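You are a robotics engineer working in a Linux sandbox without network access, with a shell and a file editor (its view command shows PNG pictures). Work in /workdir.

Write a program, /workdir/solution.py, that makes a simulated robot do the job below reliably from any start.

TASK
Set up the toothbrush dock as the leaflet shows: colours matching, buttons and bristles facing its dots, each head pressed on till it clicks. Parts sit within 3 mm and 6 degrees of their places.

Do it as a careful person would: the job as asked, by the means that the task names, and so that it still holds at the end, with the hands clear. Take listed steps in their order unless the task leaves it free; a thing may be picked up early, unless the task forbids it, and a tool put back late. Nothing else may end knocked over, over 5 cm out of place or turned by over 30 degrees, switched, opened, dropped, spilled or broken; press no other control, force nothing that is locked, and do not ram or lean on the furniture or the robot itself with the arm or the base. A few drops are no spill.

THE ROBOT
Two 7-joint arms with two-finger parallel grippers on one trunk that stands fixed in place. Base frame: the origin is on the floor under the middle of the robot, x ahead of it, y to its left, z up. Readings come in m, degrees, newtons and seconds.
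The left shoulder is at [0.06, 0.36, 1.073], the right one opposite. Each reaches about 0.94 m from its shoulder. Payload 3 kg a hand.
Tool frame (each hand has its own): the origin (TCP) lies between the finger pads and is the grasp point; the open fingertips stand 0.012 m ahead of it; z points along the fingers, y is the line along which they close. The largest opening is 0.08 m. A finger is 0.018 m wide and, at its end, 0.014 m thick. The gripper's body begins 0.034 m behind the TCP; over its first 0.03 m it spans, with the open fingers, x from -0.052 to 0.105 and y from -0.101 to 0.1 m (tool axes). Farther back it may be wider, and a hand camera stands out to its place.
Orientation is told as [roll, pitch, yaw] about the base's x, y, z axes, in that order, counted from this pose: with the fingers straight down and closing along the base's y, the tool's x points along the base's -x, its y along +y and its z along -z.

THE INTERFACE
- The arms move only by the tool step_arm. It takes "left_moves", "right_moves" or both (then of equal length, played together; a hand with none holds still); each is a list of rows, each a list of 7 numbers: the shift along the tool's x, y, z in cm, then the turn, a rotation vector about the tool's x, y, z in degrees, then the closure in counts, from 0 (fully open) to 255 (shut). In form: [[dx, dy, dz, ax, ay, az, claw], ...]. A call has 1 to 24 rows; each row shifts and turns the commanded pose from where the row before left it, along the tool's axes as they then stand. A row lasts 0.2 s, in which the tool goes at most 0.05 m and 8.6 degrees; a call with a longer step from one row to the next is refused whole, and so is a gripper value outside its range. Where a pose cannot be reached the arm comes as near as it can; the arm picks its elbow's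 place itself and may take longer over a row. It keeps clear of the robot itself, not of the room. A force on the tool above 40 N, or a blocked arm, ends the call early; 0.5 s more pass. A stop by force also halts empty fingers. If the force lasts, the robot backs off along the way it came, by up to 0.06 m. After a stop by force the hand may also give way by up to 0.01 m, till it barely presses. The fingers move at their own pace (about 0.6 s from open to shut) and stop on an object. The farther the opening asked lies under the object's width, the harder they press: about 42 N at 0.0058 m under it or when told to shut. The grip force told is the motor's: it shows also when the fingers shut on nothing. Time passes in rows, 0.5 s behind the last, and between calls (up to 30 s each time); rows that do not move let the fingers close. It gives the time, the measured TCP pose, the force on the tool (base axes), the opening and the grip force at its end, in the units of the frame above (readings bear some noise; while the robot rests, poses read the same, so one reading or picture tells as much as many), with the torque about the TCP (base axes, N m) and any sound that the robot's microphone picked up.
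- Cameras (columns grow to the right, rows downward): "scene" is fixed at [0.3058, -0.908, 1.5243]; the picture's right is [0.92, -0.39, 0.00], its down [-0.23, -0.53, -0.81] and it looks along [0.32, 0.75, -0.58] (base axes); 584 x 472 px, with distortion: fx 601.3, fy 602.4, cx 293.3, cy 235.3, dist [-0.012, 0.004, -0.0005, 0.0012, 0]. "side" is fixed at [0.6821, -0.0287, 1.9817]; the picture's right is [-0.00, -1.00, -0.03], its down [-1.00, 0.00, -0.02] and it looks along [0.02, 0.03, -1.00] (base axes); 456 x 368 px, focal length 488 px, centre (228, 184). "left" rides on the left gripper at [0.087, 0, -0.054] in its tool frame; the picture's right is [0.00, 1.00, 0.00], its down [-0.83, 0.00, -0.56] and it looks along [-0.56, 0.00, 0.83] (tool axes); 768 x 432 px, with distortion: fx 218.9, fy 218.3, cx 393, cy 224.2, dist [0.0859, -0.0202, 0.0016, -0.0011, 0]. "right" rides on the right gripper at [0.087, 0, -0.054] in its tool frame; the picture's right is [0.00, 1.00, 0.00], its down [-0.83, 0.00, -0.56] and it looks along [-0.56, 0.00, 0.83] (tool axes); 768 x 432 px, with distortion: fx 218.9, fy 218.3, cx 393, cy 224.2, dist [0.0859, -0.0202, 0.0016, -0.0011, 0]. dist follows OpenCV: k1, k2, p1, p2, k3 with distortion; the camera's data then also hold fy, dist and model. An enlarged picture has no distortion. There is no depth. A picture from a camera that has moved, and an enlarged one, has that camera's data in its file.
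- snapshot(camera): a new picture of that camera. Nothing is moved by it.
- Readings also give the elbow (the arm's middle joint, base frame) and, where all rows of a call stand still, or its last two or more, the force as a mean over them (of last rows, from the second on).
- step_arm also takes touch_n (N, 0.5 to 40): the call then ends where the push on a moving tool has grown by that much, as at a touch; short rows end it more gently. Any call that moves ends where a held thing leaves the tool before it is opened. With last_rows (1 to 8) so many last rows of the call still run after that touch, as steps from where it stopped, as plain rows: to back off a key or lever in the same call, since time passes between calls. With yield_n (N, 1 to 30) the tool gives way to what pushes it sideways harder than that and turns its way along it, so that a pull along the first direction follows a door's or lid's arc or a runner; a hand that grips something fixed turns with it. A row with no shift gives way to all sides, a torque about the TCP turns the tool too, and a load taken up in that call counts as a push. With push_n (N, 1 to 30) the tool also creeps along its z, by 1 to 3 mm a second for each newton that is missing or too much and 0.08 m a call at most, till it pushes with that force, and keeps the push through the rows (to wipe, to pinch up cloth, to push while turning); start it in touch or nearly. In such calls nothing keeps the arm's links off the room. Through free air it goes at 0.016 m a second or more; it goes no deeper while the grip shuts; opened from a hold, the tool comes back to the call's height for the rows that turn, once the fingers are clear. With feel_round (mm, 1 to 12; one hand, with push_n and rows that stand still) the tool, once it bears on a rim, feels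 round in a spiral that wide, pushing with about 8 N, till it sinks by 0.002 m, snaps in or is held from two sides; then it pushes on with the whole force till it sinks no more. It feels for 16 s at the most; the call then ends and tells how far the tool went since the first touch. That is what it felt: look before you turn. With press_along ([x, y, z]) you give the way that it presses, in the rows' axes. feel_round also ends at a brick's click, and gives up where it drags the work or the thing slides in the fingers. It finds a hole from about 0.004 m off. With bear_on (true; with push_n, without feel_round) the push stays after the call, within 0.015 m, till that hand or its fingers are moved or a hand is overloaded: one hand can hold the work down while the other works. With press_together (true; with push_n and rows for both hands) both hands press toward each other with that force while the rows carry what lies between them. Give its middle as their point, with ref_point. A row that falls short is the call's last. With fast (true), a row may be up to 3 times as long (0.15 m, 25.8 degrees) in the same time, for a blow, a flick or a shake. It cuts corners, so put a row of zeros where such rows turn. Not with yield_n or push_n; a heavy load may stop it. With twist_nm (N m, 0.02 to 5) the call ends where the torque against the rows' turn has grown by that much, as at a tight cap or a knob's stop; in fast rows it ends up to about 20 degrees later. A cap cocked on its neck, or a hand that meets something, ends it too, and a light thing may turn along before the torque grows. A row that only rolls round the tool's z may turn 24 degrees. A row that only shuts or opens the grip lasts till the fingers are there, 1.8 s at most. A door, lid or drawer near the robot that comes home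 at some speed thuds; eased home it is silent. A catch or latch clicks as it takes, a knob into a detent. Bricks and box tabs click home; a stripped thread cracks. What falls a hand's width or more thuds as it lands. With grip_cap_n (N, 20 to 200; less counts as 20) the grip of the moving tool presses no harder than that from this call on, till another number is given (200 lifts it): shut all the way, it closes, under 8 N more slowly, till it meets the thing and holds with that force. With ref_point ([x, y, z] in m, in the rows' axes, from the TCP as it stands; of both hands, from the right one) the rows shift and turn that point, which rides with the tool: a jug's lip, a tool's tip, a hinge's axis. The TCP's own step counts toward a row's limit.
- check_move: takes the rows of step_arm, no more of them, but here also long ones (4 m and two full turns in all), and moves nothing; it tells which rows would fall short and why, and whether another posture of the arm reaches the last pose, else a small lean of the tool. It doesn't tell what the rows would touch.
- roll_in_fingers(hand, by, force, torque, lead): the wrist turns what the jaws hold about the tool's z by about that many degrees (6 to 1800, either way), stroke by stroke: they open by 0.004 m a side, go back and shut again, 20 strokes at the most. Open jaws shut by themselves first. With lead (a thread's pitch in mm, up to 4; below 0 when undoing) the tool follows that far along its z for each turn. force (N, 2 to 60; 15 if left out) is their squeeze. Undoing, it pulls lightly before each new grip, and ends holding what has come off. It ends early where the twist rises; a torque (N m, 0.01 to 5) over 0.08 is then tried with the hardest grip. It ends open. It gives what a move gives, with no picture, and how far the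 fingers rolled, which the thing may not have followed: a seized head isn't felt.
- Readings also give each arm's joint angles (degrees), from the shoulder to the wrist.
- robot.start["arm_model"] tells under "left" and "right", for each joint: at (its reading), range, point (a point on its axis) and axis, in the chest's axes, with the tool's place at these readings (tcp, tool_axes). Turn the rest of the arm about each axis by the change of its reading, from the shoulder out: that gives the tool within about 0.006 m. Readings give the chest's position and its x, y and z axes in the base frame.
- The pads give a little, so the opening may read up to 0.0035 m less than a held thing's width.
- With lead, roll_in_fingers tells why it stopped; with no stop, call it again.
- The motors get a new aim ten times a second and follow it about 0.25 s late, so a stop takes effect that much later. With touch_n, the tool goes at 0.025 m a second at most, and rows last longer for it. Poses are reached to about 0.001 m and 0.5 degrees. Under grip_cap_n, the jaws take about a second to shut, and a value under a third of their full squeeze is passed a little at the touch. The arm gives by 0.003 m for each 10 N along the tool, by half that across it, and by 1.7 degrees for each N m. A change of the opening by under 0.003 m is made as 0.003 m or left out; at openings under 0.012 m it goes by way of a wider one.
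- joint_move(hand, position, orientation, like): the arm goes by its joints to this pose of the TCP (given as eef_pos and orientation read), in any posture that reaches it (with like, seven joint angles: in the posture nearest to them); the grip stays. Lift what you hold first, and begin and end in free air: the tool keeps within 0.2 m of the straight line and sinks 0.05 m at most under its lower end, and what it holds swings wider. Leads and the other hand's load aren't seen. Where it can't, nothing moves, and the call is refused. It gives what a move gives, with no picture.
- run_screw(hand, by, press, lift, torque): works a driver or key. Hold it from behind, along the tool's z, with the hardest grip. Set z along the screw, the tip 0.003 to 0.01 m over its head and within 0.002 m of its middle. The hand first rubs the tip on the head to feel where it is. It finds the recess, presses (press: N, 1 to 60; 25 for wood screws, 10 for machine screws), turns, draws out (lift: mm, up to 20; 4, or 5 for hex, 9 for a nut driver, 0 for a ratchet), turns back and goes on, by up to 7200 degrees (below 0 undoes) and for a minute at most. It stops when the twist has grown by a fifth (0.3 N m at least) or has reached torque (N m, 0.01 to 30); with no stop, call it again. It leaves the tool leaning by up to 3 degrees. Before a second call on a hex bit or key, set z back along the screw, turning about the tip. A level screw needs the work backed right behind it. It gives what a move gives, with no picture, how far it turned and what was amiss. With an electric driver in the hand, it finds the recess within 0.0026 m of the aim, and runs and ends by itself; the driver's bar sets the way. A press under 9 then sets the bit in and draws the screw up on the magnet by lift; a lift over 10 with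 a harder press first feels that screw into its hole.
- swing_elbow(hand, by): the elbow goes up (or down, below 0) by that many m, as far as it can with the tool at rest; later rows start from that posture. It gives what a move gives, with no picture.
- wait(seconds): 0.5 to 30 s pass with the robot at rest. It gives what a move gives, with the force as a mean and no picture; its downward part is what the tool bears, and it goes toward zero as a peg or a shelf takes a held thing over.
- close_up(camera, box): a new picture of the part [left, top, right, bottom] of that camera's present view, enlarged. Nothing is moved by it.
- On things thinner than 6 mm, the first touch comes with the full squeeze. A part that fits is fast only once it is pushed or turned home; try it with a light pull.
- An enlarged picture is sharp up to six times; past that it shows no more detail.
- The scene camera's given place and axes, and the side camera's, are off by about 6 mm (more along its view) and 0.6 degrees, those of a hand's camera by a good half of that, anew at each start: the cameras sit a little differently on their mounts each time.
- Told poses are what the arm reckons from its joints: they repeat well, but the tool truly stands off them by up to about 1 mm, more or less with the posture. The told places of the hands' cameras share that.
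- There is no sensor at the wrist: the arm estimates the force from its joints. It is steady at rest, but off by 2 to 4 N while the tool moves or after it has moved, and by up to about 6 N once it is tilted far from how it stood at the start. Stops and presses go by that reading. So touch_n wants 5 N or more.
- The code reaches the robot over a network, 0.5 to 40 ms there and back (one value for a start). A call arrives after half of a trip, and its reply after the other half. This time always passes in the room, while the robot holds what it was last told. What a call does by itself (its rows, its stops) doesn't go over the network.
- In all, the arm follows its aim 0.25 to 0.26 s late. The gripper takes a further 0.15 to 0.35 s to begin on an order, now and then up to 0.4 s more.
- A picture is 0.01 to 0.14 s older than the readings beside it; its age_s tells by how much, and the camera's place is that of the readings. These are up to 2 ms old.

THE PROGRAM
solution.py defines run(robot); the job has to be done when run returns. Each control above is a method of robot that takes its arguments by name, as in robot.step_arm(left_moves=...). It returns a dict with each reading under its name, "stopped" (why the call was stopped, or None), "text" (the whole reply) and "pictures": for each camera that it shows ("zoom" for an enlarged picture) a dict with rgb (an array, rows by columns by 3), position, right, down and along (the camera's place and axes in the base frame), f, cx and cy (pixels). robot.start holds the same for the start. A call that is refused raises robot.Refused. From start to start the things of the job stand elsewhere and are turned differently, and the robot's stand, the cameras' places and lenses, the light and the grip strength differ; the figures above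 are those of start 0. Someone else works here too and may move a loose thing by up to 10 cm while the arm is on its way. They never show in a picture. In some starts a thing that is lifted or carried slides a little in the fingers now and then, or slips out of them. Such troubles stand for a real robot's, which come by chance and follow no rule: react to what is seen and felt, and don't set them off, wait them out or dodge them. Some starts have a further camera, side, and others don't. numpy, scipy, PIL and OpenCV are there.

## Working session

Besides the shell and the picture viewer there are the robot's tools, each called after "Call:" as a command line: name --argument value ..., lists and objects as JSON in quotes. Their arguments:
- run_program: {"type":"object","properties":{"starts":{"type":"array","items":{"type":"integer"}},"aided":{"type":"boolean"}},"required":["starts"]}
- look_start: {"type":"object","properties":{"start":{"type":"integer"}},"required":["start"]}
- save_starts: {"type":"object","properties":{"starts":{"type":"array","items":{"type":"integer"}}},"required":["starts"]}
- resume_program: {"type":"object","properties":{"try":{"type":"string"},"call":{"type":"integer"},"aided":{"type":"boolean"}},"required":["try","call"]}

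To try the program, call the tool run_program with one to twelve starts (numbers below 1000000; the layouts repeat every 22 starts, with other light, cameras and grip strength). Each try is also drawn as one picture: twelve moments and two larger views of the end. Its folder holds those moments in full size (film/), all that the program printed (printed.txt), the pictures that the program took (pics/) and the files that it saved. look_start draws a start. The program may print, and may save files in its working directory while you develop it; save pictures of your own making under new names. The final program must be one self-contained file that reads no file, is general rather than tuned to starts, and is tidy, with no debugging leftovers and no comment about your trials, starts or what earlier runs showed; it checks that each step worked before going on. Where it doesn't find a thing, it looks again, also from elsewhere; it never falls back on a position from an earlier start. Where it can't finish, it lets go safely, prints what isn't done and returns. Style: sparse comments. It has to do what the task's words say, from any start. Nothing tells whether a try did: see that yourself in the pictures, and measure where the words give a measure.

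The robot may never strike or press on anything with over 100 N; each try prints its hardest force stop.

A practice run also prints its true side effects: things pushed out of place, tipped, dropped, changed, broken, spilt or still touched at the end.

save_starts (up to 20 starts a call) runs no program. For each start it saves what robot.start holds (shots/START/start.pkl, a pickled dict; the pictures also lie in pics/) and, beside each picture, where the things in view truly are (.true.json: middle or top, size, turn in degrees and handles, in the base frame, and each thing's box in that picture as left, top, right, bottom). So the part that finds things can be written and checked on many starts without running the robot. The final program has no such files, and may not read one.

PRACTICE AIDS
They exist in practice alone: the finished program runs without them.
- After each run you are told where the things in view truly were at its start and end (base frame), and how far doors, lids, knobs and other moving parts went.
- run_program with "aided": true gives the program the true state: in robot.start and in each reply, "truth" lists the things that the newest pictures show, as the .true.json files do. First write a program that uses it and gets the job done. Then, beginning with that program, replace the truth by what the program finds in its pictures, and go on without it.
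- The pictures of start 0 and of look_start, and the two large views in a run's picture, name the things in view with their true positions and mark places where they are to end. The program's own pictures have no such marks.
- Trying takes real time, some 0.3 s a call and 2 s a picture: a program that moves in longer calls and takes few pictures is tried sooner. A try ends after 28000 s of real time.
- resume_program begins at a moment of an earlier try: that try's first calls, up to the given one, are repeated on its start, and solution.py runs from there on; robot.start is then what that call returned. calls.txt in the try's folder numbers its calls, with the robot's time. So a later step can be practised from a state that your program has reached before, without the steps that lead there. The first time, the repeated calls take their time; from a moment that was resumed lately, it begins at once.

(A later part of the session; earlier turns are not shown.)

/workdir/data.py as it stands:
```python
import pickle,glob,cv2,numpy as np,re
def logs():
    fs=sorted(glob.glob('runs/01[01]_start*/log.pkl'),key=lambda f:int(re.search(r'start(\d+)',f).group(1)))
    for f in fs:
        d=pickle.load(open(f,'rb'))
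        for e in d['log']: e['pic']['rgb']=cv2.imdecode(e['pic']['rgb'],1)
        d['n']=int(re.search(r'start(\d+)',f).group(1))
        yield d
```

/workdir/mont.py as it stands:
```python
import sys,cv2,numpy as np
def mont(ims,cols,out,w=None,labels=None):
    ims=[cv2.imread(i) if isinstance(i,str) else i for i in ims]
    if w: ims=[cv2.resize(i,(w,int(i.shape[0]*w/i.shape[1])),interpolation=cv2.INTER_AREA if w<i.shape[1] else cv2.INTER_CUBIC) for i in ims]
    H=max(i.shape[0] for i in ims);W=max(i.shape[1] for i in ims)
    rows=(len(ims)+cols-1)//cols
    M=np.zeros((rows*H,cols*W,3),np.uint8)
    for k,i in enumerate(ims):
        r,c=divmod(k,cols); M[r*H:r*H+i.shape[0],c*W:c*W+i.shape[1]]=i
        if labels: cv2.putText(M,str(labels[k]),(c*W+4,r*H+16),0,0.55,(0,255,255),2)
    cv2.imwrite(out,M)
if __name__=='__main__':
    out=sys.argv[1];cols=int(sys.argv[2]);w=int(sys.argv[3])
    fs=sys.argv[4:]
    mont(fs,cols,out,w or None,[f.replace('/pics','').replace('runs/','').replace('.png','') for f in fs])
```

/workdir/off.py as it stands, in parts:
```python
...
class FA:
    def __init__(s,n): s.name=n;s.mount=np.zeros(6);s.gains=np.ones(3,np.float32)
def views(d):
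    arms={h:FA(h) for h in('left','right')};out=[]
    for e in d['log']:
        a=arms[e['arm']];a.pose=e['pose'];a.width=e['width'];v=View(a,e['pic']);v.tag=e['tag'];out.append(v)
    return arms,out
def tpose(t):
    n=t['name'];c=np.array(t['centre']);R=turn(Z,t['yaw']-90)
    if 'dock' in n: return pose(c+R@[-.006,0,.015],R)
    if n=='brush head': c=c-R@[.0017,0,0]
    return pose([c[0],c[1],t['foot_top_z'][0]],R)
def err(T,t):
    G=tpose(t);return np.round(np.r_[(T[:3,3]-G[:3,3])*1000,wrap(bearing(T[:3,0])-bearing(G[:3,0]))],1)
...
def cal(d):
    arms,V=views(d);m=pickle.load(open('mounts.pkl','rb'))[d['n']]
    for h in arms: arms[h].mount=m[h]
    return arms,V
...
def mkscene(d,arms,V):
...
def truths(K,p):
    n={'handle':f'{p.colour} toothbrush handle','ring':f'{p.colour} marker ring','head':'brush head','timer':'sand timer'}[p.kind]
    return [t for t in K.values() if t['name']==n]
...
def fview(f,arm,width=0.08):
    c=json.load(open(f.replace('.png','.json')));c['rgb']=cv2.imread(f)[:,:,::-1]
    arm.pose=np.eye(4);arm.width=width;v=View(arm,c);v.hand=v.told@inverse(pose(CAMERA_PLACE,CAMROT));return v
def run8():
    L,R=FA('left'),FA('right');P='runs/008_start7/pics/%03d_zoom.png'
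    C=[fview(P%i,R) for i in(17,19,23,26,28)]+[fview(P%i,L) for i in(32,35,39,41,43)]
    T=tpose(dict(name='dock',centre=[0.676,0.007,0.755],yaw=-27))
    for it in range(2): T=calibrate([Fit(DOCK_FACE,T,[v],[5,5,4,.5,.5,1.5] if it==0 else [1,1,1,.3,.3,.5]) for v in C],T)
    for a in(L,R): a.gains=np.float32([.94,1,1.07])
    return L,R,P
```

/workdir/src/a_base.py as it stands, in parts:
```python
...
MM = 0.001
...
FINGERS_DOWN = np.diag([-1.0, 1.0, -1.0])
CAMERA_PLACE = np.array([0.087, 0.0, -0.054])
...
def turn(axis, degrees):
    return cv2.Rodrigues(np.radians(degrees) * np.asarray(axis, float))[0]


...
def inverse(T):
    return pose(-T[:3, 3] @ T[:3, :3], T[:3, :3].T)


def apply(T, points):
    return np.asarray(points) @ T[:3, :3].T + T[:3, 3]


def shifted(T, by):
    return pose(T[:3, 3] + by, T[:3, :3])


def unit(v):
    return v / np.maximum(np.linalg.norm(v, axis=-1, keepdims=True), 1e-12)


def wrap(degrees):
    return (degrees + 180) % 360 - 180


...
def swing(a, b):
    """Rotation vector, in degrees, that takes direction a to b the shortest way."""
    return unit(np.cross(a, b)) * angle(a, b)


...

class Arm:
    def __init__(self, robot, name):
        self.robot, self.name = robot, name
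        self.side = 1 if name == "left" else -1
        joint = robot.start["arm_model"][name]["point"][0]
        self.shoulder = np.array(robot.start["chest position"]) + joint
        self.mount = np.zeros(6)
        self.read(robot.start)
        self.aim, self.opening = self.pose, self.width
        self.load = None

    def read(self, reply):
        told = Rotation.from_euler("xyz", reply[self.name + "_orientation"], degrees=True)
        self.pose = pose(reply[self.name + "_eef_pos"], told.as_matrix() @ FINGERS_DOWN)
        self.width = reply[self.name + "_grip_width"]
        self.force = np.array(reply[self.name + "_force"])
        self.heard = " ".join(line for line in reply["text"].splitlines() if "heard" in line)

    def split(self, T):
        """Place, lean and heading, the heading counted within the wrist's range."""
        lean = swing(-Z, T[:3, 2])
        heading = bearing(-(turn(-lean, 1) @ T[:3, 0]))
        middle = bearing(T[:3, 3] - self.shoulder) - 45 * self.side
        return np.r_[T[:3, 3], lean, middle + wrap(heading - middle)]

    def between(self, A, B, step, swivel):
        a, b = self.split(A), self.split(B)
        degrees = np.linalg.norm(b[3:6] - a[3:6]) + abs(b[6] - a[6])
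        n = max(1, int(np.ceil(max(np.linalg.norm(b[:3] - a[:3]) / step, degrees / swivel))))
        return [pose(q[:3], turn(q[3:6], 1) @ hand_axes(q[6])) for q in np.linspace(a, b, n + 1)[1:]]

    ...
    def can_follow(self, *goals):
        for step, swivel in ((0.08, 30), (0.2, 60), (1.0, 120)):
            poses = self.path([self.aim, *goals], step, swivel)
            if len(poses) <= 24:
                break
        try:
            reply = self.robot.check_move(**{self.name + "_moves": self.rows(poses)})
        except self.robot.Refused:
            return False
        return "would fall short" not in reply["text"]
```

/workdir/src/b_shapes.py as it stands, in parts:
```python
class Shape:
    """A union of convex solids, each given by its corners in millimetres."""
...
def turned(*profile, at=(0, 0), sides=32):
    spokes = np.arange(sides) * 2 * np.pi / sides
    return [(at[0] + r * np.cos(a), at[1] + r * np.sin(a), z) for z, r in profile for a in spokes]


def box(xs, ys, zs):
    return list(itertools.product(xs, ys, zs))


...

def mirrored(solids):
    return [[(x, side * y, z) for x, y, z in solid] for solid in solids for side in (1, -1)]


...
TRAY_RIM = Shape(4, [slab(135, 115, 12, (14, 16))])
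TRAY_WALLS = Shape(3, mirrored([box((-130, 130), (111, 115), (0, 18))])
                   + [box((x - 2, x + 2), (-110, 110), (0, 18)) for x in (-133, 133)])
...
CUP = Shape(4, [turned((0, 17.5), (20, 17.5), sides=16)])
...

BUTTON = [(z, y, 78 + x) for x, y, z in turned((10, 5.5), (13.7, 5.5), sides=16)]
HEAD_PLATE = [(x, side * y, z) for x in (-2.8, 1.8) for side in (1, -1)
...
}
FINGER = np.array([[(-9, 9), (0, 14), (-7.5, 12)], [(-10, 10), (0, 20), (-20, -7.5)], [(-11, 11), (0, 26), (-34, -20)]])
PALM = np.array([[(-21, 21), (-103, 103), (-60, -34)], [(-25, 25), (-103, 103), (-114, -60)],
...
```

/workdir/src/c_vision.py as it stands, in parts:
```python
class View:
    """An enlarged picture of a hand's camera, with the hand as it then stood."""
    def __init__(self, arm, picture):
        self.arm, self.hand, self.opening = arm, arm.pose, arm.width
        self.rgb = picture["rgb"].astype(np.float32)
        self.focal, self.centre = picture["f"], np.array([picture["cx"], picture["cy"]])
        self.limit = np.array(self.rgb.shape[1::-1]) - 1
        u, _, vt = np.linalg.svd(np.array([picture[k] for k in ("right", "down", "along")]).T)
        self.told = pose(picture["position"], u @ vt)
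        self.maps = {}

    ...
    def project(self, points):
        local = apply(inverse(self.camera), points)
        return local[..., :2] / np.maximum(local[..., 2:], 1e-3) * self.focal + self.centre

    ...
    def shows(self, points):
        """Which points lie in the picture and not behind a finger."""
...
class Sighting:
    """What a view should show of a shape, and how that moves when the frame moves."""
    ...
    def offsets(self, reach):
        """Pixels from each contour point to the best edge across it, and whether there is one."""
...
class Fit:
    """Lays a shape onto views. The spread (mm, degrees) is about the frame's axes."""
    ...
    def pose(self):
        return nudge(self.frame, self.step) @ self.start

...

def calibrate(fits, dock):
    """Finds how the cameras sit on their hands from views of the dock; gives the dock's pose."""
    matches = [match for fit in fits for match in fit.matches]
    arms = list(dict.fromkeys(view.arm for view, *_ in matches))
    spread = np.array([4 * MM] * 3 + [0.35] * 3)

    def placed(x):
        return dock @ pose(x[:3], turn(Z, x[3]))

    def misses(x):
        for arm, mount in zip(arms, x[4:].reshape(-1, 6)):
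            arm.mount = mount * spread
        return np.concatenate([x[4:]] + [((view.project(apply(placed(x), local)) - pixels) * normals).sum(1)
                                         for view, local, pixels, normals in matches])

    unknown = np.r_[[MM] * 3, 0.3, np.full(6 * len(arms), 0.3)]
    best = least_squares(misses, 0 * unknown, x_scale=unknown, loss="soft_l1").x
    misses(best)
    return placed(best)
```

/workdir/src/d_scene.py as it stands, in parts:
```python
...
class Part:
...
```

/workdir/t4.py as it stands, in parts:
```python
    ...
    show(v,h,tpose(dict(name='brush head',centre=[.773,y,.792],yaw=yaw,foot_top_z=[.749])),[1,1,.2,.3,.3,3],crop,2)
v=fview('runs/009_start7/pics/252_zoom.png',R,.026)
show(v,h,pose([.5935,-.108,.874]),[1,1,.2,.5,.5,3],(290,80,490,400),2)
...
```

View /workdir/pics/m.png

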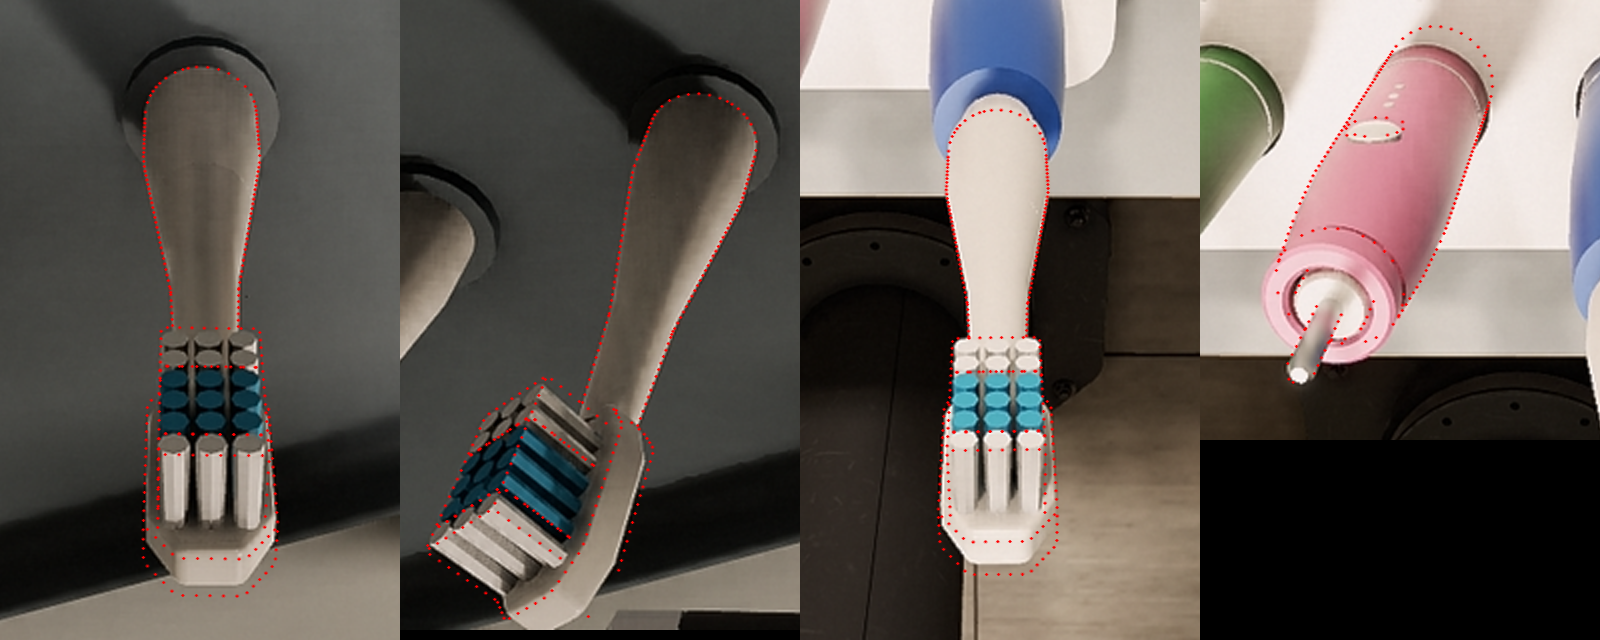

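View /workdir/pics/m2.png

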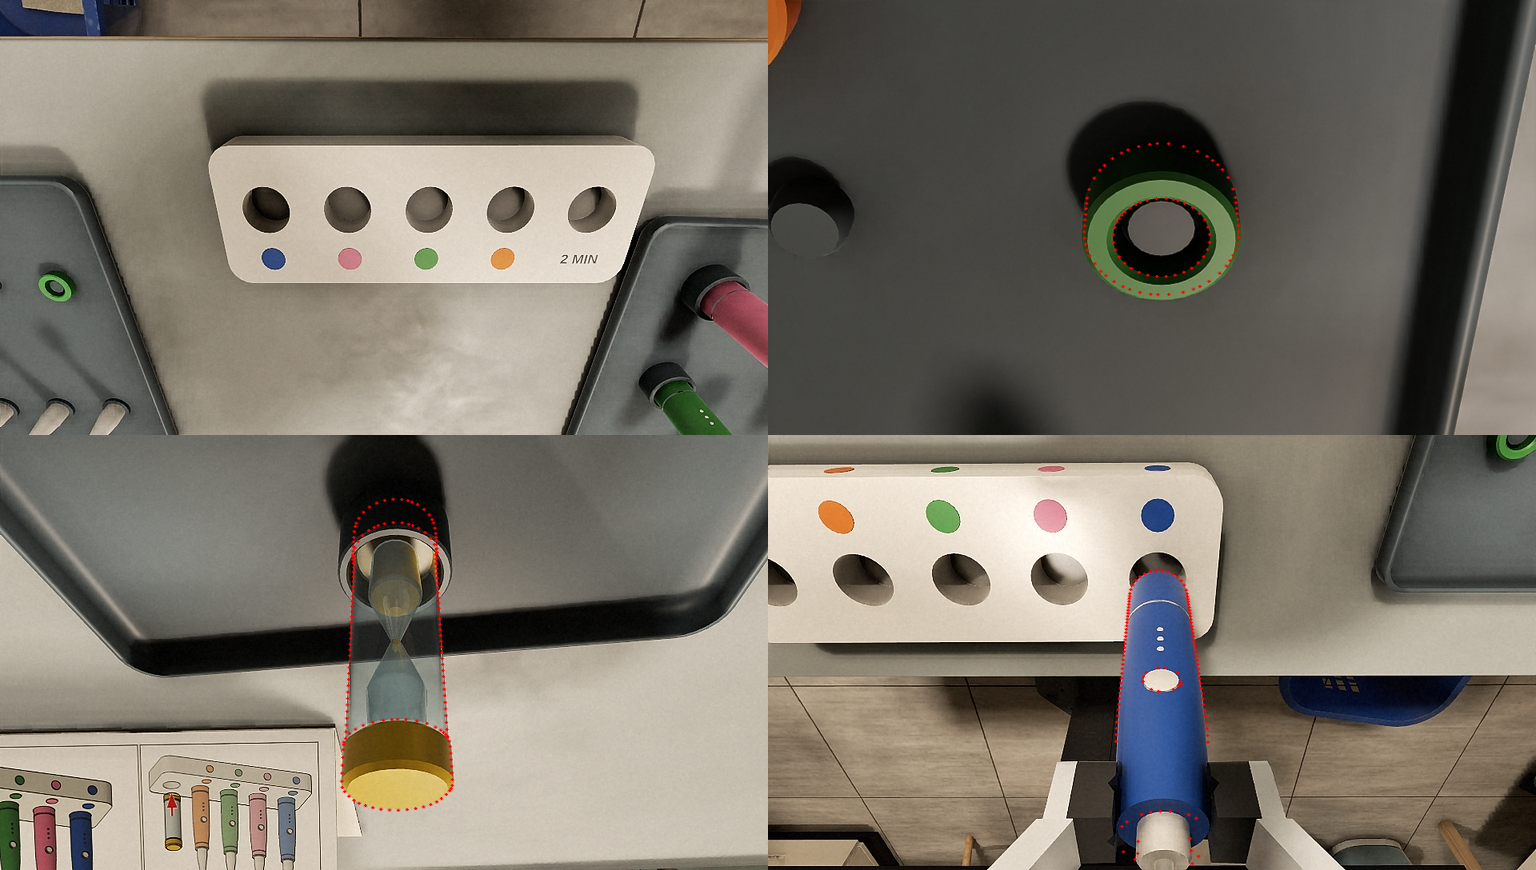

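```bash
cd /workdir && cat > tune.py <<'E'
from off import *
kind=sys.argv[1]
L,R,P=run8();obs=[]
def build(p):
    if kind=='head':
        pl=[(x,s*y,z) for x in (p['xb'],p['xf']) for s in(1,-1) for y,z in((p['y0'],p['z0']),(p['w'],p['z1']),(p['w'],p['z2']),(p['y3'],p['z3']))]
        def tufts(z0,z1):
            c=p['c'];return [(x,s*y,z) for x in(p['xf']-1,p['tip']) for s in(1,-1) for y,z in((p['bw']-c,z0),(p['bw'],z0+c),(p['bw'],z1-c),(p['bw']-c,z1))]
        return Shape(.5,[turned((0,p['r0']),(p['za'],p['r1']),(46,p['r2'])),turned((38,p['r3']),(63,p['r4'])),pl,tufts(p['b0'],p['b1']),tufts(p['b2'],p['b3'])],[tufts(p['b1'],p['b2'])])
    if kind=='handle':
        B=[(z,y,p['bz']+x) for x,y,z in turned((10,p['br']),(p['bx'],p['br']),sides=16)]
        return Shape(1,[turned((117,p['rc']),(126,p['rc'])),turned((125,p['rs']),(146,p['rs']),(147,p['rt']),sides=16),B,turned((p['zb']-.6,p['r0']+.1),(p['zb']+.6,p['r0']+.1))],
            [turned((0,p['rf']),(1.5,p['r0']),(p['z1'],p['r0']),(p['z2'],p['r2']),(p['z3'],p['r3']))])
    if kind=='ring':
        return Shape(.5,[turned((-.05,p['ri']),(p['h']+.05,p['ri']))],[turned((0,p['ro']-p['c']),(p['c'],p['ro']),(p['h']-p['c'],p['ro']),(p['h'],p['ro']-p['c']))])
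p=dict(head=dict(xb=-2,xf=2,y0=3,z0=60.5,w=5.7,z1=65,z2=81.5,y3=2.8,z3=85.5,c=.7,tip=11.2,bw=4.6,r0=7.8,za=12,r1=7.7,r2=3.4,r3=4.06,r4=3.06,b0=65,b1=71,b2=80.3,b3=83),
  handle=dict(bz=78,br=5.5,bx=13.7,rc=5.8,rs=2,rt=1.1,zb=29.5,r0=13,rf=11.5,z1=75,z2=100,r2=12,z3=118,r3=10.3),ring=dict(ri=7.1,h=8,ro=10.25,c=.8))[kind]
fixed={'head':[],'handle':['r0','z2','z3'],'ring':['h']}[kind]
hue=None
def add(v,T,sp,scr=()): obs.append([v,T,sp,scr])
if kind=='head':
    for i in(217,241,263,286):
        v=fview(P%i,R,.026)
        for j,(y,yaw) in enumerate(((-.2684,-110),(-.3165,-75),(-.365,-55),(-.412,-100))):
            if j>=(217,241,263,286).index(i): add(v,tpose(dict(name='brush head',centre=[.773,y,.792],yaw=yaw,foot_top_z=[.749])),[1.5,1.5,.2,.2,.2,1])
    add(fview('runs/009_start7/pics/252_zoom.png',R,.026),pose([.5935,-.108,.874]),[1,1,.2,.3,.3,1])
if kind=='handle':
    H=[(.744,.298,-67),(.656,.191,-132),(.741,.188,-82),(.659,.301,-42)]
    for i,(x,y,a) in zip((66,87,106,126),H): add(fview(P%i,L,.036),pose([x,y,.746],turn(Z,a-90)),[1,1,.2,.1,.1,2],[(CUP,pose([x,y,.746]))])
    for k,(i,j) in enumerate(zip((77,95,115,135),(81,99,120,140))):
        add(fview(P%i,L,.022),pose([.594,-.108+.048*k,.7855]),[1,1,2,.5,.5,3]);add(fview(P%j,L,.036),pose([.594,-.108+.048*k,.748]),[1,1,.2,.1,.1,4],[(DOCK,pose([.594,-.012,.77]))])
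    for k,i in enumerate((160,173,191,208)):
        for kk in range(k+(k>0),4): add(fview(P%i,R,.02),pose([.594,-.108+.048*kk,.748]),[1,1,.2,.1,.1,1],[(DOCK,pose([.594,-.012,.77]))])
if kind=='ring':
    for i,c in zip((147,164,182,199),([.724,-.471,.74],[.713,-.358,.746],[.655,-.268,.746],[.621,-.322,.746])): add(fview(P%i,R,.032),pose(c),[1,1,.2,.1,.1,.1])
for d in logs():
    if d['n'] not in(0,3,4,9,19): continue
    arms,V=cal(d);k=0
    for v in V:
        if v.tag.startswith('part:') and {'head':'brush head','handle':'toothbrush handle','ring':'ring'}[kind] in v.tag and k<3:
            T=tpose(d['known'][v.tag[5:]]);add(v,T,[1.5,1.5,.3,.1,.1,1],[(CUP,T)] if kind=='handle' else ());k+=1
def cost(p):
    sh=build(p);c=[]
    for v,T,sp,scr in obs:
        s=Sighting(v,sh,T,T,scr)
        if s.count<20: continue
        o,ok=s.offsets(max(.5*s.scale,2));e=np.minimum(np.abs(o)/s.scale,.35);e[~ok]=.35;c.append((e**2).mean())
    return np.mean(c)
T0=[o[1] for o in obs]
for step in(.5,.3,.2,.1):
    sh=build(p);st=[]
    for o,T in zip(obs,T0):
        f=Fit(sh,T,[o[0]],o[2],None,None,o[3]);o[1]=f.pose;st.append(f.step*[1e3,1e3,1e3,1,1,1])
    c=cost(p)
    for k in p:
        if k in fixed: continue
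        h=step*(8 if k in('z1','za') and(kind=='handle' or k=='za') else 2 if k[0]=='z' else 1)
        for sg in(1,-1):
            moved=False
            while True:
                q=dict(p);q[k]=round(p[k]+sg*h,2);c2=cost(q)
                if c2<c-2e-5: p,c,moved=q,c2,True
                else: break
            if moved: break
    print(kind,len(obs),round(c**.5,4),p,np.round(np.mean(st,0),2),flush=True)
E
export OMP_NUM_THREADS=1; (timeout 560 python3 tune.py head > th.txt 2>&1 &) ; timeout 100 python3 tune.py ring; timeout 450 python3 tune.py handle; cat th.txt
```

```text
ring 19 0.1995 {'ri': 7.1, 'h': 8, 'ro': 10.25, 'c': 0.3} [-0.03  0.14  0.01 -0.   -0.   -0.  ]
ring 19 0.1907 {'ri': 7.1, 'h': 8, 'ro': 10.25, 'c': 0.3} [-0.03  0.15 -0.01  0.    0.    0.  ]
ring 19 0.1856 {'ri': 6.9, 'h': 8, 'ro': 10.25, 'c': 0.3} [-0.03  0.15 -0.01  0.    0.    0.  ]
ring 19 0.1798 {'ri': 6.9, 'h': 8, 'ro': 10.25, 'c': 0.3} [-0.03  0.12 -0.01  0.    0.    0.  ]
handle 31 0.2351 {'bz': 78, 'br': 5.5, 'bx': 13.7, 'rc': 5.8, 'rs': 2, 'rt': 1.1, 'zb': 29.5, 'r0': 13, 'rf': 11.5, 'z1': 75, 'z2': 100, 'r2': 12, 'z3': 118, 'r3': 10.3} [-0.14  0.03 -0.01  0.04 -0.01 -0.05]
handle 31 0.2315 {'bz': 78.6, 'br': 5.2, 'bx': 13.7, 'rc': 5.8, 'rs': 2, 'rt': 1.4, 'zb': 29.5, 'r0': 13, 'rf': 11.5, 'z1': 72.6, 'z2': 100, 'r2': 12, 'z3': 118, 'r3': 10.6} [-0.14  0.03 -0.01  0.04 -0.01 -0.05]
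handle 31 0.2206 {'bz': 78.8, 'br': 5.2, 'bx': 13.7, 'rc': 6.0, 'rs': 2, 'rt': 1.4, 'zb': 29.5, 'r0': 13, 'rf': 11.7, 'z1': 72.6, 'z2': 100, 'r2': 12, 'z3': 118, 'r3': 10.6} [-0.08  0.02 -0.08  0.03 -0.01  0.08]
handle 31 0.2202 {'bz': 78.8, 'br': 5.1, 'bx': 13.7, 'rc': 6.0, 'rs': 2, 'rt': 1.4, 'zb': 29.5, 'r0': 13, 'rf': 11.8, 'z1': 74.2, 'z2': 100, 'r2': 12, 'z3': 118, 'r3': 10.6} [-0.07  0.02 -0.1   0.03 -0.02  0.09]
head 18 0.1898 {'xb': -2, 'xf': 2, 'y0': 1.5, 'z0': 60.5, 'w': 5.7, 'z1': 66.0, 'z2': 81.5, 'y3': 2.8, 'z3': 85.5, 'c': 1.2, 'tip': 11.2, 'bw': 4.6, 'r0': 7.8, 'za': 12, 'r1': 7.7, 'r2': 3.4, 'r3': 4.06, 'r4': 3.06, 'b0': 65.5, 'b1': 71, 'b2': 80.3, 'b3': 83} [-0.4   0.01  0.04  0.01 -0.   -0.06]
head 18 0.187 {'xb': -2, 'xf': 2, 'y0': 2.4, 'z0': 60.5, 'w': 5.7, 'z1': 66.0, 'z2': 80.9, 'y3': 2.8, 'z3': 85.5, 'c': 1.2, 'tip': 11.2, 'bw': 4.6, 'r0': 7.8, 'za': 12, 'r1': 7.7, 'r2': 3.4, 'r3': 4.06, 'r4': 3.06, 'b0': 65.5, 'b1': 71, 'b2': 80.3, 'b3': 83} [-0.38 -0.    0.05  0.01 -0.01 -0.04]
head 18 0.1796 {'xb': -2.2, 'xf': 2, 'y0': 2.2, 'z0': 60.1, 'w': 5.7, 'z1': 66.0, 'z2': 80.9, 'y3': 2.8, 'z3': 85.5, 'c': 1.4, 'tip': 11.2, 'bw': 4.6, 'r0': 7.8, 'za': 13.6, 'r1': 7.7, 'r2': 3.2, 'r3': 4.26, 'r4': 3.06, 'b0': 65.3, 'b1': 71, 'b2': 80.5, 'b3': 82.8} [-0.39 -0.01  0.06  0.02 -0.01 -0.03]
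head 18 0.1725 {'xb': -2.2, 'xf': 2, 'y0': 1.9, 'z0': 60.1, 'w': 5.7, 'z1': 66.0, 'z2': 80.9, 'y3': 2.8, 'z3': 85.5, 'c': 1.4, 'tip': 11.2, 'bw': 4.5, 'r0': 7.9, 'za': 13.6, 'r1': 7.7, 'r2': 3.2, 'r3': 4.26, 'r4': 3.06, 'b0': 65.4, 'b1': 71.1, 'b2': 80.5, 'b3': 82.8} [-0.38  0.01  0.03  0.02 -0.01 -0.06]
```

```bash
cd /workdir && python3 - <<'E'
s=open('src/b_shapes.py').read()
a=s.index('BUTTON = ');b=s.index('FINGER = ')
s=s[:a]+'''BUTTON = [(z, y, 78.8 + x) for x, y, z in turned((10, 5.1), (13.7, 5.1), sides=16)]
SHAPES = {
    "handle": Shape(2, [turned((117, 6), (126, 6)), turned((125, 2), (146, 2), (147, 1.4), sides=16),
                        turned((28.9, 13.1), (30.1, 13.1)), BUTTON],
                    [turned((0, 11.8), (1.5, 13), (74, 13), (100, 12), (118, 10.6))]),
    "ring": Shape(1.2, [turned((-0.05, 6.9), (8.05, 6.9))],
                  [turned((0, 9.95), (0.3, 10.25), (7.7, 10.25), (8, 9.95))]),
    "head": Shape(1.2, [turned((0, 7.9), (13.6, 7.7), (46, 3.2)), turned((38, 4.25), (63, 3.05)),
                        plate((-2.2, 2), (2, 60.1), (5.7, 66), (5.7, 80.9), (2.8, 85.5)),
                        plate((1, 11.2), (3.2, 65.4), (4.5, 66.7), (4.5, 81.5), (3.2, 82.8))],
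                  [plate((1, 11.25), (4.55, 71.3), (4.55, 80.2))]),
    "timer": Shape(2, [turned((11, 12.5), (79, 12.5))],
                   [turned((0, 11.5), (1.5, 13), (12, 13)), turned((78, 13), (88.5, 13), (90, 11.5))]),
}
'''+s[b:]
s=s.replace('''def mirrored(solids):
    return [[(x, side * y, z) for x, y, z in solid] for solid in solids for side in (1, -1)]
''','''def plate(xs, *half_outline):
    return [(x, side * y, z) for x in xs for side in (1, -1) for y, z in half_outline]
''')
s=s.replace('''mirrored([box((-130, 130), (111, 115), (0, 18))])''','''[box((-130, 130), (y - 2, y + 2), (0, 18)) for y in (-113, 113)]''')
open('src/b_shapes.py','w').write(s)
E
cat > t5.py <<'E'
from off import *
import collections
st=collections.defaultdict(list);rng=np.random.default_rng(1)
for d in logs():
    arms,V=cal(d);sc,S=mkscene(d,arms,V);K=d['known']
    for v in V:
        if not v.tag.startswith('part:'): continue
        t=K[v.tag[5:]];n=t['name'].split()
        p=Part('head') if n[1]=='head' else Part('timer') if n[1]=='timer' else Part(n[2],n[0])
        T0=tpose(t);sc.fixtures=[(CUP,T0)] if p.kind in('handle','timer') else []
        T=T0@pose(np.r_[rng.normal(size=2)*.002,0],turn(Z,rng.normal()*10))
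        if not v.shows(apply(T0,p.shape.middle)[None])[0]: continue
        f=sc.fit(p,T,[v]);e=err(f.pose,t)
        if p.kind in('ring','timer'): e[3]=0
        st[p.kind].append([*e,f.support,f.colour,f.front_known])
        if np.abs(e[:3]).max()>2.5 or abs(e[3])>6 or f.quality<.55: print(d['n'],p,e,round(f.support,2),round(f.colour,2),f.front_known)
np.set_printoptions(suppress=True)
for k,v in st.items(): v=np.array(v);print(k,len(v),'mean',np.round(v.mean(0),2),'sd',np.round(v.std(0),2),'min',np.round(v.min(0)[4:],2))
E
python3 t5.py
```

```text
1 orange handle [-0.3 -0.6  0.7 -8.6] 0.84 1.0 True
2 blue handle [ 0.5 -0.1 -0.2 -6.1] 0.89 0.98 True
4 blue handle [  0.5  -0.2  -0.  -21.4] 0.81 1.0 False
8 green handle [  1.6  -0.6  -0.3 -11.8] 0.81 0.98 True
8 blue ring [ 2.8  1.1 -0.   0. ] 0.8 1.0 True
13 blue ring [-0.2  3.  -0.2  0. ] 0.88 1.0 True
13 pink ring [-0.8  3.3 -0.2  0. ] 0.85 1.0 True
13 green ring [ 0.1  2.8 -0.2  0. ] 0.89 1.0 True
13 head [-0.7  1.7  0.2  7.3] 0.81 0.95 True
13 blue ring [1.9 2.9 0.1 0. ] 0.88 1.0 True
13 pink ring [0.8 3.4 0.  0. ] 0.83 1.0 True
13 green ring [2.3 2.6 0.2 0. ] 0.81 0.99 True
13 orange ring [0.7 3.2 0.1 0. ] 0.92 1.0 True
13 head [  2.5   2.5   0.6 -13. ] 0.87 0.0 True
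15 blue handle [-0.3  0.  -0.2  6.9] 0.88 0.99 True
15 pink handle [-0.6 -0.3  0.6  6.4] 0.84 1.0 True
19 pink ring [-1.5  0.8  0.2  0. ] 0.64 0.54 True
handle 42 mean [-0.07  0.26  0.08 -1.15  0.83  0.99  0.81] sd [0.62 0.57 0.28 4.63 0.06 0.01 0.39] min [0.7  0.95 0.  ]
timer 11 mean [0.25 0.62 0.26 0.   0.85 0.91 1.  ] sd [0.86 0.39 0.18 0.   0.03 0.12 0.  ] min [0.79 0.65 1.  ]
ring 79 mean [ 0.57  0.78 -0.02  0.    0.85  0.99  1.  ] sd [0.95 0.97 0.1  0.   0.05 0.06 0.  ] min [0.64 0.54 1.  ]
head 27 mean [ 0.67  0.62  0.2  -0.03  0.79  0.85  1.  ] sd [0.93 0.85 0.19 3.44 0.05 0.18 0.  ] min [0.64 0.   1.  ]
```

```bash
cd /workdir && python3 - <<'E'
s=open('src/a_base.py').read()
s=s.replace('''        self.mount = np.zeros(6)
        self.read(robot.start)
        self.aim, self.opening = self.pose, self.width
        self.load = None
''','''        self.read(robot.start)
        self.aim, self.opening = self.pose, self.width
        self.lens = robot.snapshot(camera=name)["pictures"][name]
        self.camera = inverse(self.pose) @ told_camera(self.lens)
        self.mount, self.gains = np.zeros(6), np.ones(3, np.float32)
        self.load = self.held = None
''')
s=s.replace('''class Arm:
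''','''def told_camera(picture):
    u, _, vt = np.linalg.svd(np.array([picture[k] for k in ("right", "down", "along")]).T)
    return pose(picture["position"], u @ vt)


class Arm:
''')
a=s.index('    def split(self, T):');b=s.index('    def between(')
s=s[:a]+'''    def twist(self, T):
        """Degrees from the middle of the wrist's range, and the heading at that middle."""
        R, away = T[..., :3, :3] @ FINGERS_DOWN, T[..., :3, 3] - self.shoulder
        heading = np.degrees(np.arctan2(R[..., 1, 0] - R[..., 0, 1], R[..., 0, 0] + R[..., 1, 1]))
        middle = np.degrees(np.arctan2(away[..., 1], away[..., 0])) - 45 * self.side
        return wrap(heading - middle), middle

    def wrist(self, T):
        along, flange = T[..., :3, 2], T[..., :3, 3] - 0.207 * T[..., :3, 2]
        back = self.shoulder - flange
        return flange + 0.088 * unit(back - along * (back * along).sum(-1, keepdims=True))

    def strain(self, T):
        """A cost that grows towards the limits of the arm and is endless beyond them."""
        stretch, twist = np.linalg.norm(self.wrist(T) - self.shoulder, axis=-1), np.abs(self.twist(T)[0])
        cost = (np.maximum(stretch - 0.67, 0) / 0.03) ** 2 + (np.maximum(twist - 135, 0) / 18) ** 2
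        return np.where((stretch > 0.715) | (twist > 160), np.inf, cost)

    def split(self, T):
        return np.r_[T[:3, 3], swing(-Z, T[:3, 2]), sum(self.twist(T))]

'''+s[b:]
s=s.replace('''        return "would fall short" not in reply["text"]
''','''        return "would fall short" not in reply["text"]

    def look(self, points=None):
        """An enlarged picture round the points, or a wide one."""
        lens = self.lens
        size = np.array(lens["rgb"].shape[1::-1])
        middle, half = size * [0.51, 0.47], size / 3
        if points is not None:
            local = apply(inverse(self.pose @ self.camera), points)
            local[:, 2] = np.maximum(local[:, 2], 0.6 * np.linalg.norm(local[:, :2], axis=1))
            matrix = np.array([[lens["f"], 0, lens["cx"]], [0, lens.get("fy", lens["f"]), lens["cy"]], [0, 0, 1]])
            pixels = cv2.projectPoints(local, np.zeros(3), np.zeros(3), matrix, np.array(lens.get("dist", np.zeros(5))))[0]
            low, high = pixels.min((0, 1)), pixels.max((0, 1))
            middle, half = (low + high) / 2, np.clip((high - low) / 2 + 9, size / 14, size / 2)
        middle = np.clip(middle, half, size - half)
        frame = [int(v) for v in (*(middle - half), *(middle + half))]
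        return View(self, self.robot.close_up(camera=self.name, box=frame)["pictures"]["zoom"])
''')
s=s.replace('''def shifted(T, by):
    return pose(T[:3, 3] + by, T[:3, :3])
''','''def raised(T, by):
    return pose(by * Z) @ T
''')
open('src/a_base.py','w').write(s)
s=open('src/c_vision.py').read()
s=s.replace("self.arm, self.hand, self.opening = arm, arm.pose, arm.width","self.arm, self.opening = arm, arm.width")
s=s.replace('''        u, _, vt = np.linalg.svd(np.array([picture[k] for k in ("right", "down", "along")]).T)
        self.told = pose(picture["position"], u @ vt)
''','''        self.told = told_camera(picture)
        self.hand = self.told @ inverse(arm.camera)
''')
a=s.index('def calibrate(')
s=s[:a]+'''def calibrate(arm, fits, dock):
    """Finds how the camera sits on the hand from views of the dock. Gives the dock's pose and the misfit in pixels."""
    matches = [match for fit in fits for match in fit.matches]
    spread = np.array([4 * MM] * 3 + [0.35] * 3)

    def placed(x):
        return dock @ pose(x[6:9] * MM, turn(Z, x[9]))

    def misses(x):
        arm.mount = x[:6] * spread
        return np.concatenate([x[:6]] + [((view.project(apply(placed(x), local)) - pixels) * normals).sum(1)
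                                         for view, local, pixels, normals in matches])

    best = least_squares(misses, np.zeros(10), loss="soft_l1").x
    return placed(best), float(np.abs(misses(best)).mean())
'''
open('src/c_vision.py','w').write(s)
s=open('off.py').read()
s=s.replace("s.gains=np.ones(3,np.float32)","s.gains=np.ones(3,np.float32);s.camera=pose(CAMERA_PLACE,np.array([[0,1,0],[-.8276,0,-.5613],[-.5613,0,.8276]]).T)")
open('off.py','w').write(s)
E
cat > t2.py <<'E'
from off import *
E_=[]
for d in logs():
    arms,V=views(d);K=d['known'];o=str(d['n'])
    for a in arms.values():
      for mode in (0,1):
        a.mount=np.zeros(6);T=tpose(K['toothbrush dock'])
        C=[v for v in V if v.arm is a and (v.tag=='calib' or (mode and v.tag=='survey' and v.shows(T[None,:3,3])[0]))]
        for it in range(2):
            fits=[Fit(DOCK_FACE,T,[v],[5,5,4,.5,.5,1.5] if it==0 else [1,1,1,.3,.3,.5]) for v in C]
            T,m=calibrate(a,[f for f in fits if f.support>.7],T)
        e=err(T,K['toothbrush dock']);o+=f" {e[:3]} {m:.2f}";E_.append(e)
    print(o)
E_=np.array(E_);print(E_[::2].std(0),E_[1::2].std(0),E_[::2].mean(0),E_[1::2].mean(0))
E
python3 t2.py
```

```text
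0 [-0.1  0.8 -0. ] 0.34 [-0.1  0.6 -0.2] 0.26 [-0.5  1.5 -1. ] 0.19 [-0.5  1.2 -0.9] 0.25
1 [0.5 0.3 0.8] 0.23 [0.5 0.3 0.8] 0.21 [ 0.8  0.6 -0.2] 0.22 [ 0.8  0.5 -0.2] 0.27
2 [ 0.1  0.3 -0.1] 0.20 [ 0.1  0.3 -0.2] 0.21 [-0.5  0.5 -0.2] 0.33 [-0.6  0.3 -0.1] 0.28
3 [-0.1 -0.9  0.4] 0.18 [-0.1 -0.9  0.4] 0.22 [ 0.4 -0.9 -0.4] 0.25 [ 0.4 -1.  -0.4] 0.23
4 [ 0.7 -0.4 -0.2] 0.29 [ 0.7 -0.4 -0.3] 0.24 [ 1.  -0.2  1.1] 0.28 [ 1.  -0.2  0.9] 0.26
5 [-0.5 -0.  -0.3] 0.34 [-0.4  0.4 -0.3] 0.32 [-0.3  0.5 -0.3] 0.19 [-0.3  0.4 -0.2] 0.24
8 [-0.8  0.2 -0.1] 0.26 [-0.8  0.3 -0. ] 0.23 [ 1.1 -0.3  0.5] 0.27 [ 1.1 -0.5  0.4] 0.29
9 [-0.7  0.2 -0.8] 0.26 [-0.7  0.  -0.9] 0.29 [-0.2 -0.  -0.6] 0.28 [-0.3  0.  -0.6] 0.25
13 [ 0.1  1.1 -0.2] 0.25 [ 0.1  1.2 -0.4] 0.29 [-0.2  0.7 -0.3] 0.30 [-0.3  1.6 -0.4] 0.51
15 [-0.1  0.7  0.1] 0.24 [-0.1  0.6  0.1] 0.22 [-0.6  1.5 -0.6] 0.35 [-0.6  1.5 -0.7] 0.33
17 [ 0.1 -0.2  0.2] 0.34 [ 0.2 -0.   0.3] 0.31 [ 0.6  0.2 -0.4] 0.33 [ 0.6  0.1 -0.5] 0.41
19 [-0.1  0.3 -0.9] 0.23 [-0.   0.3 -0.9] 0.22 [-0.5 -0.6 -0.7] 0.30 [-0.6 -0.6 -0.7] 0.29
[0.53378887 0.62714908 0.50020829 0.28087166] [0.54350649 0.66332496 0.4864126  0.25927249] [ 0.00833333  0.24583333 -0.175      -0.01666667] [ 0.00416667  0.25       -0.20833333 -0.01666667]
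```

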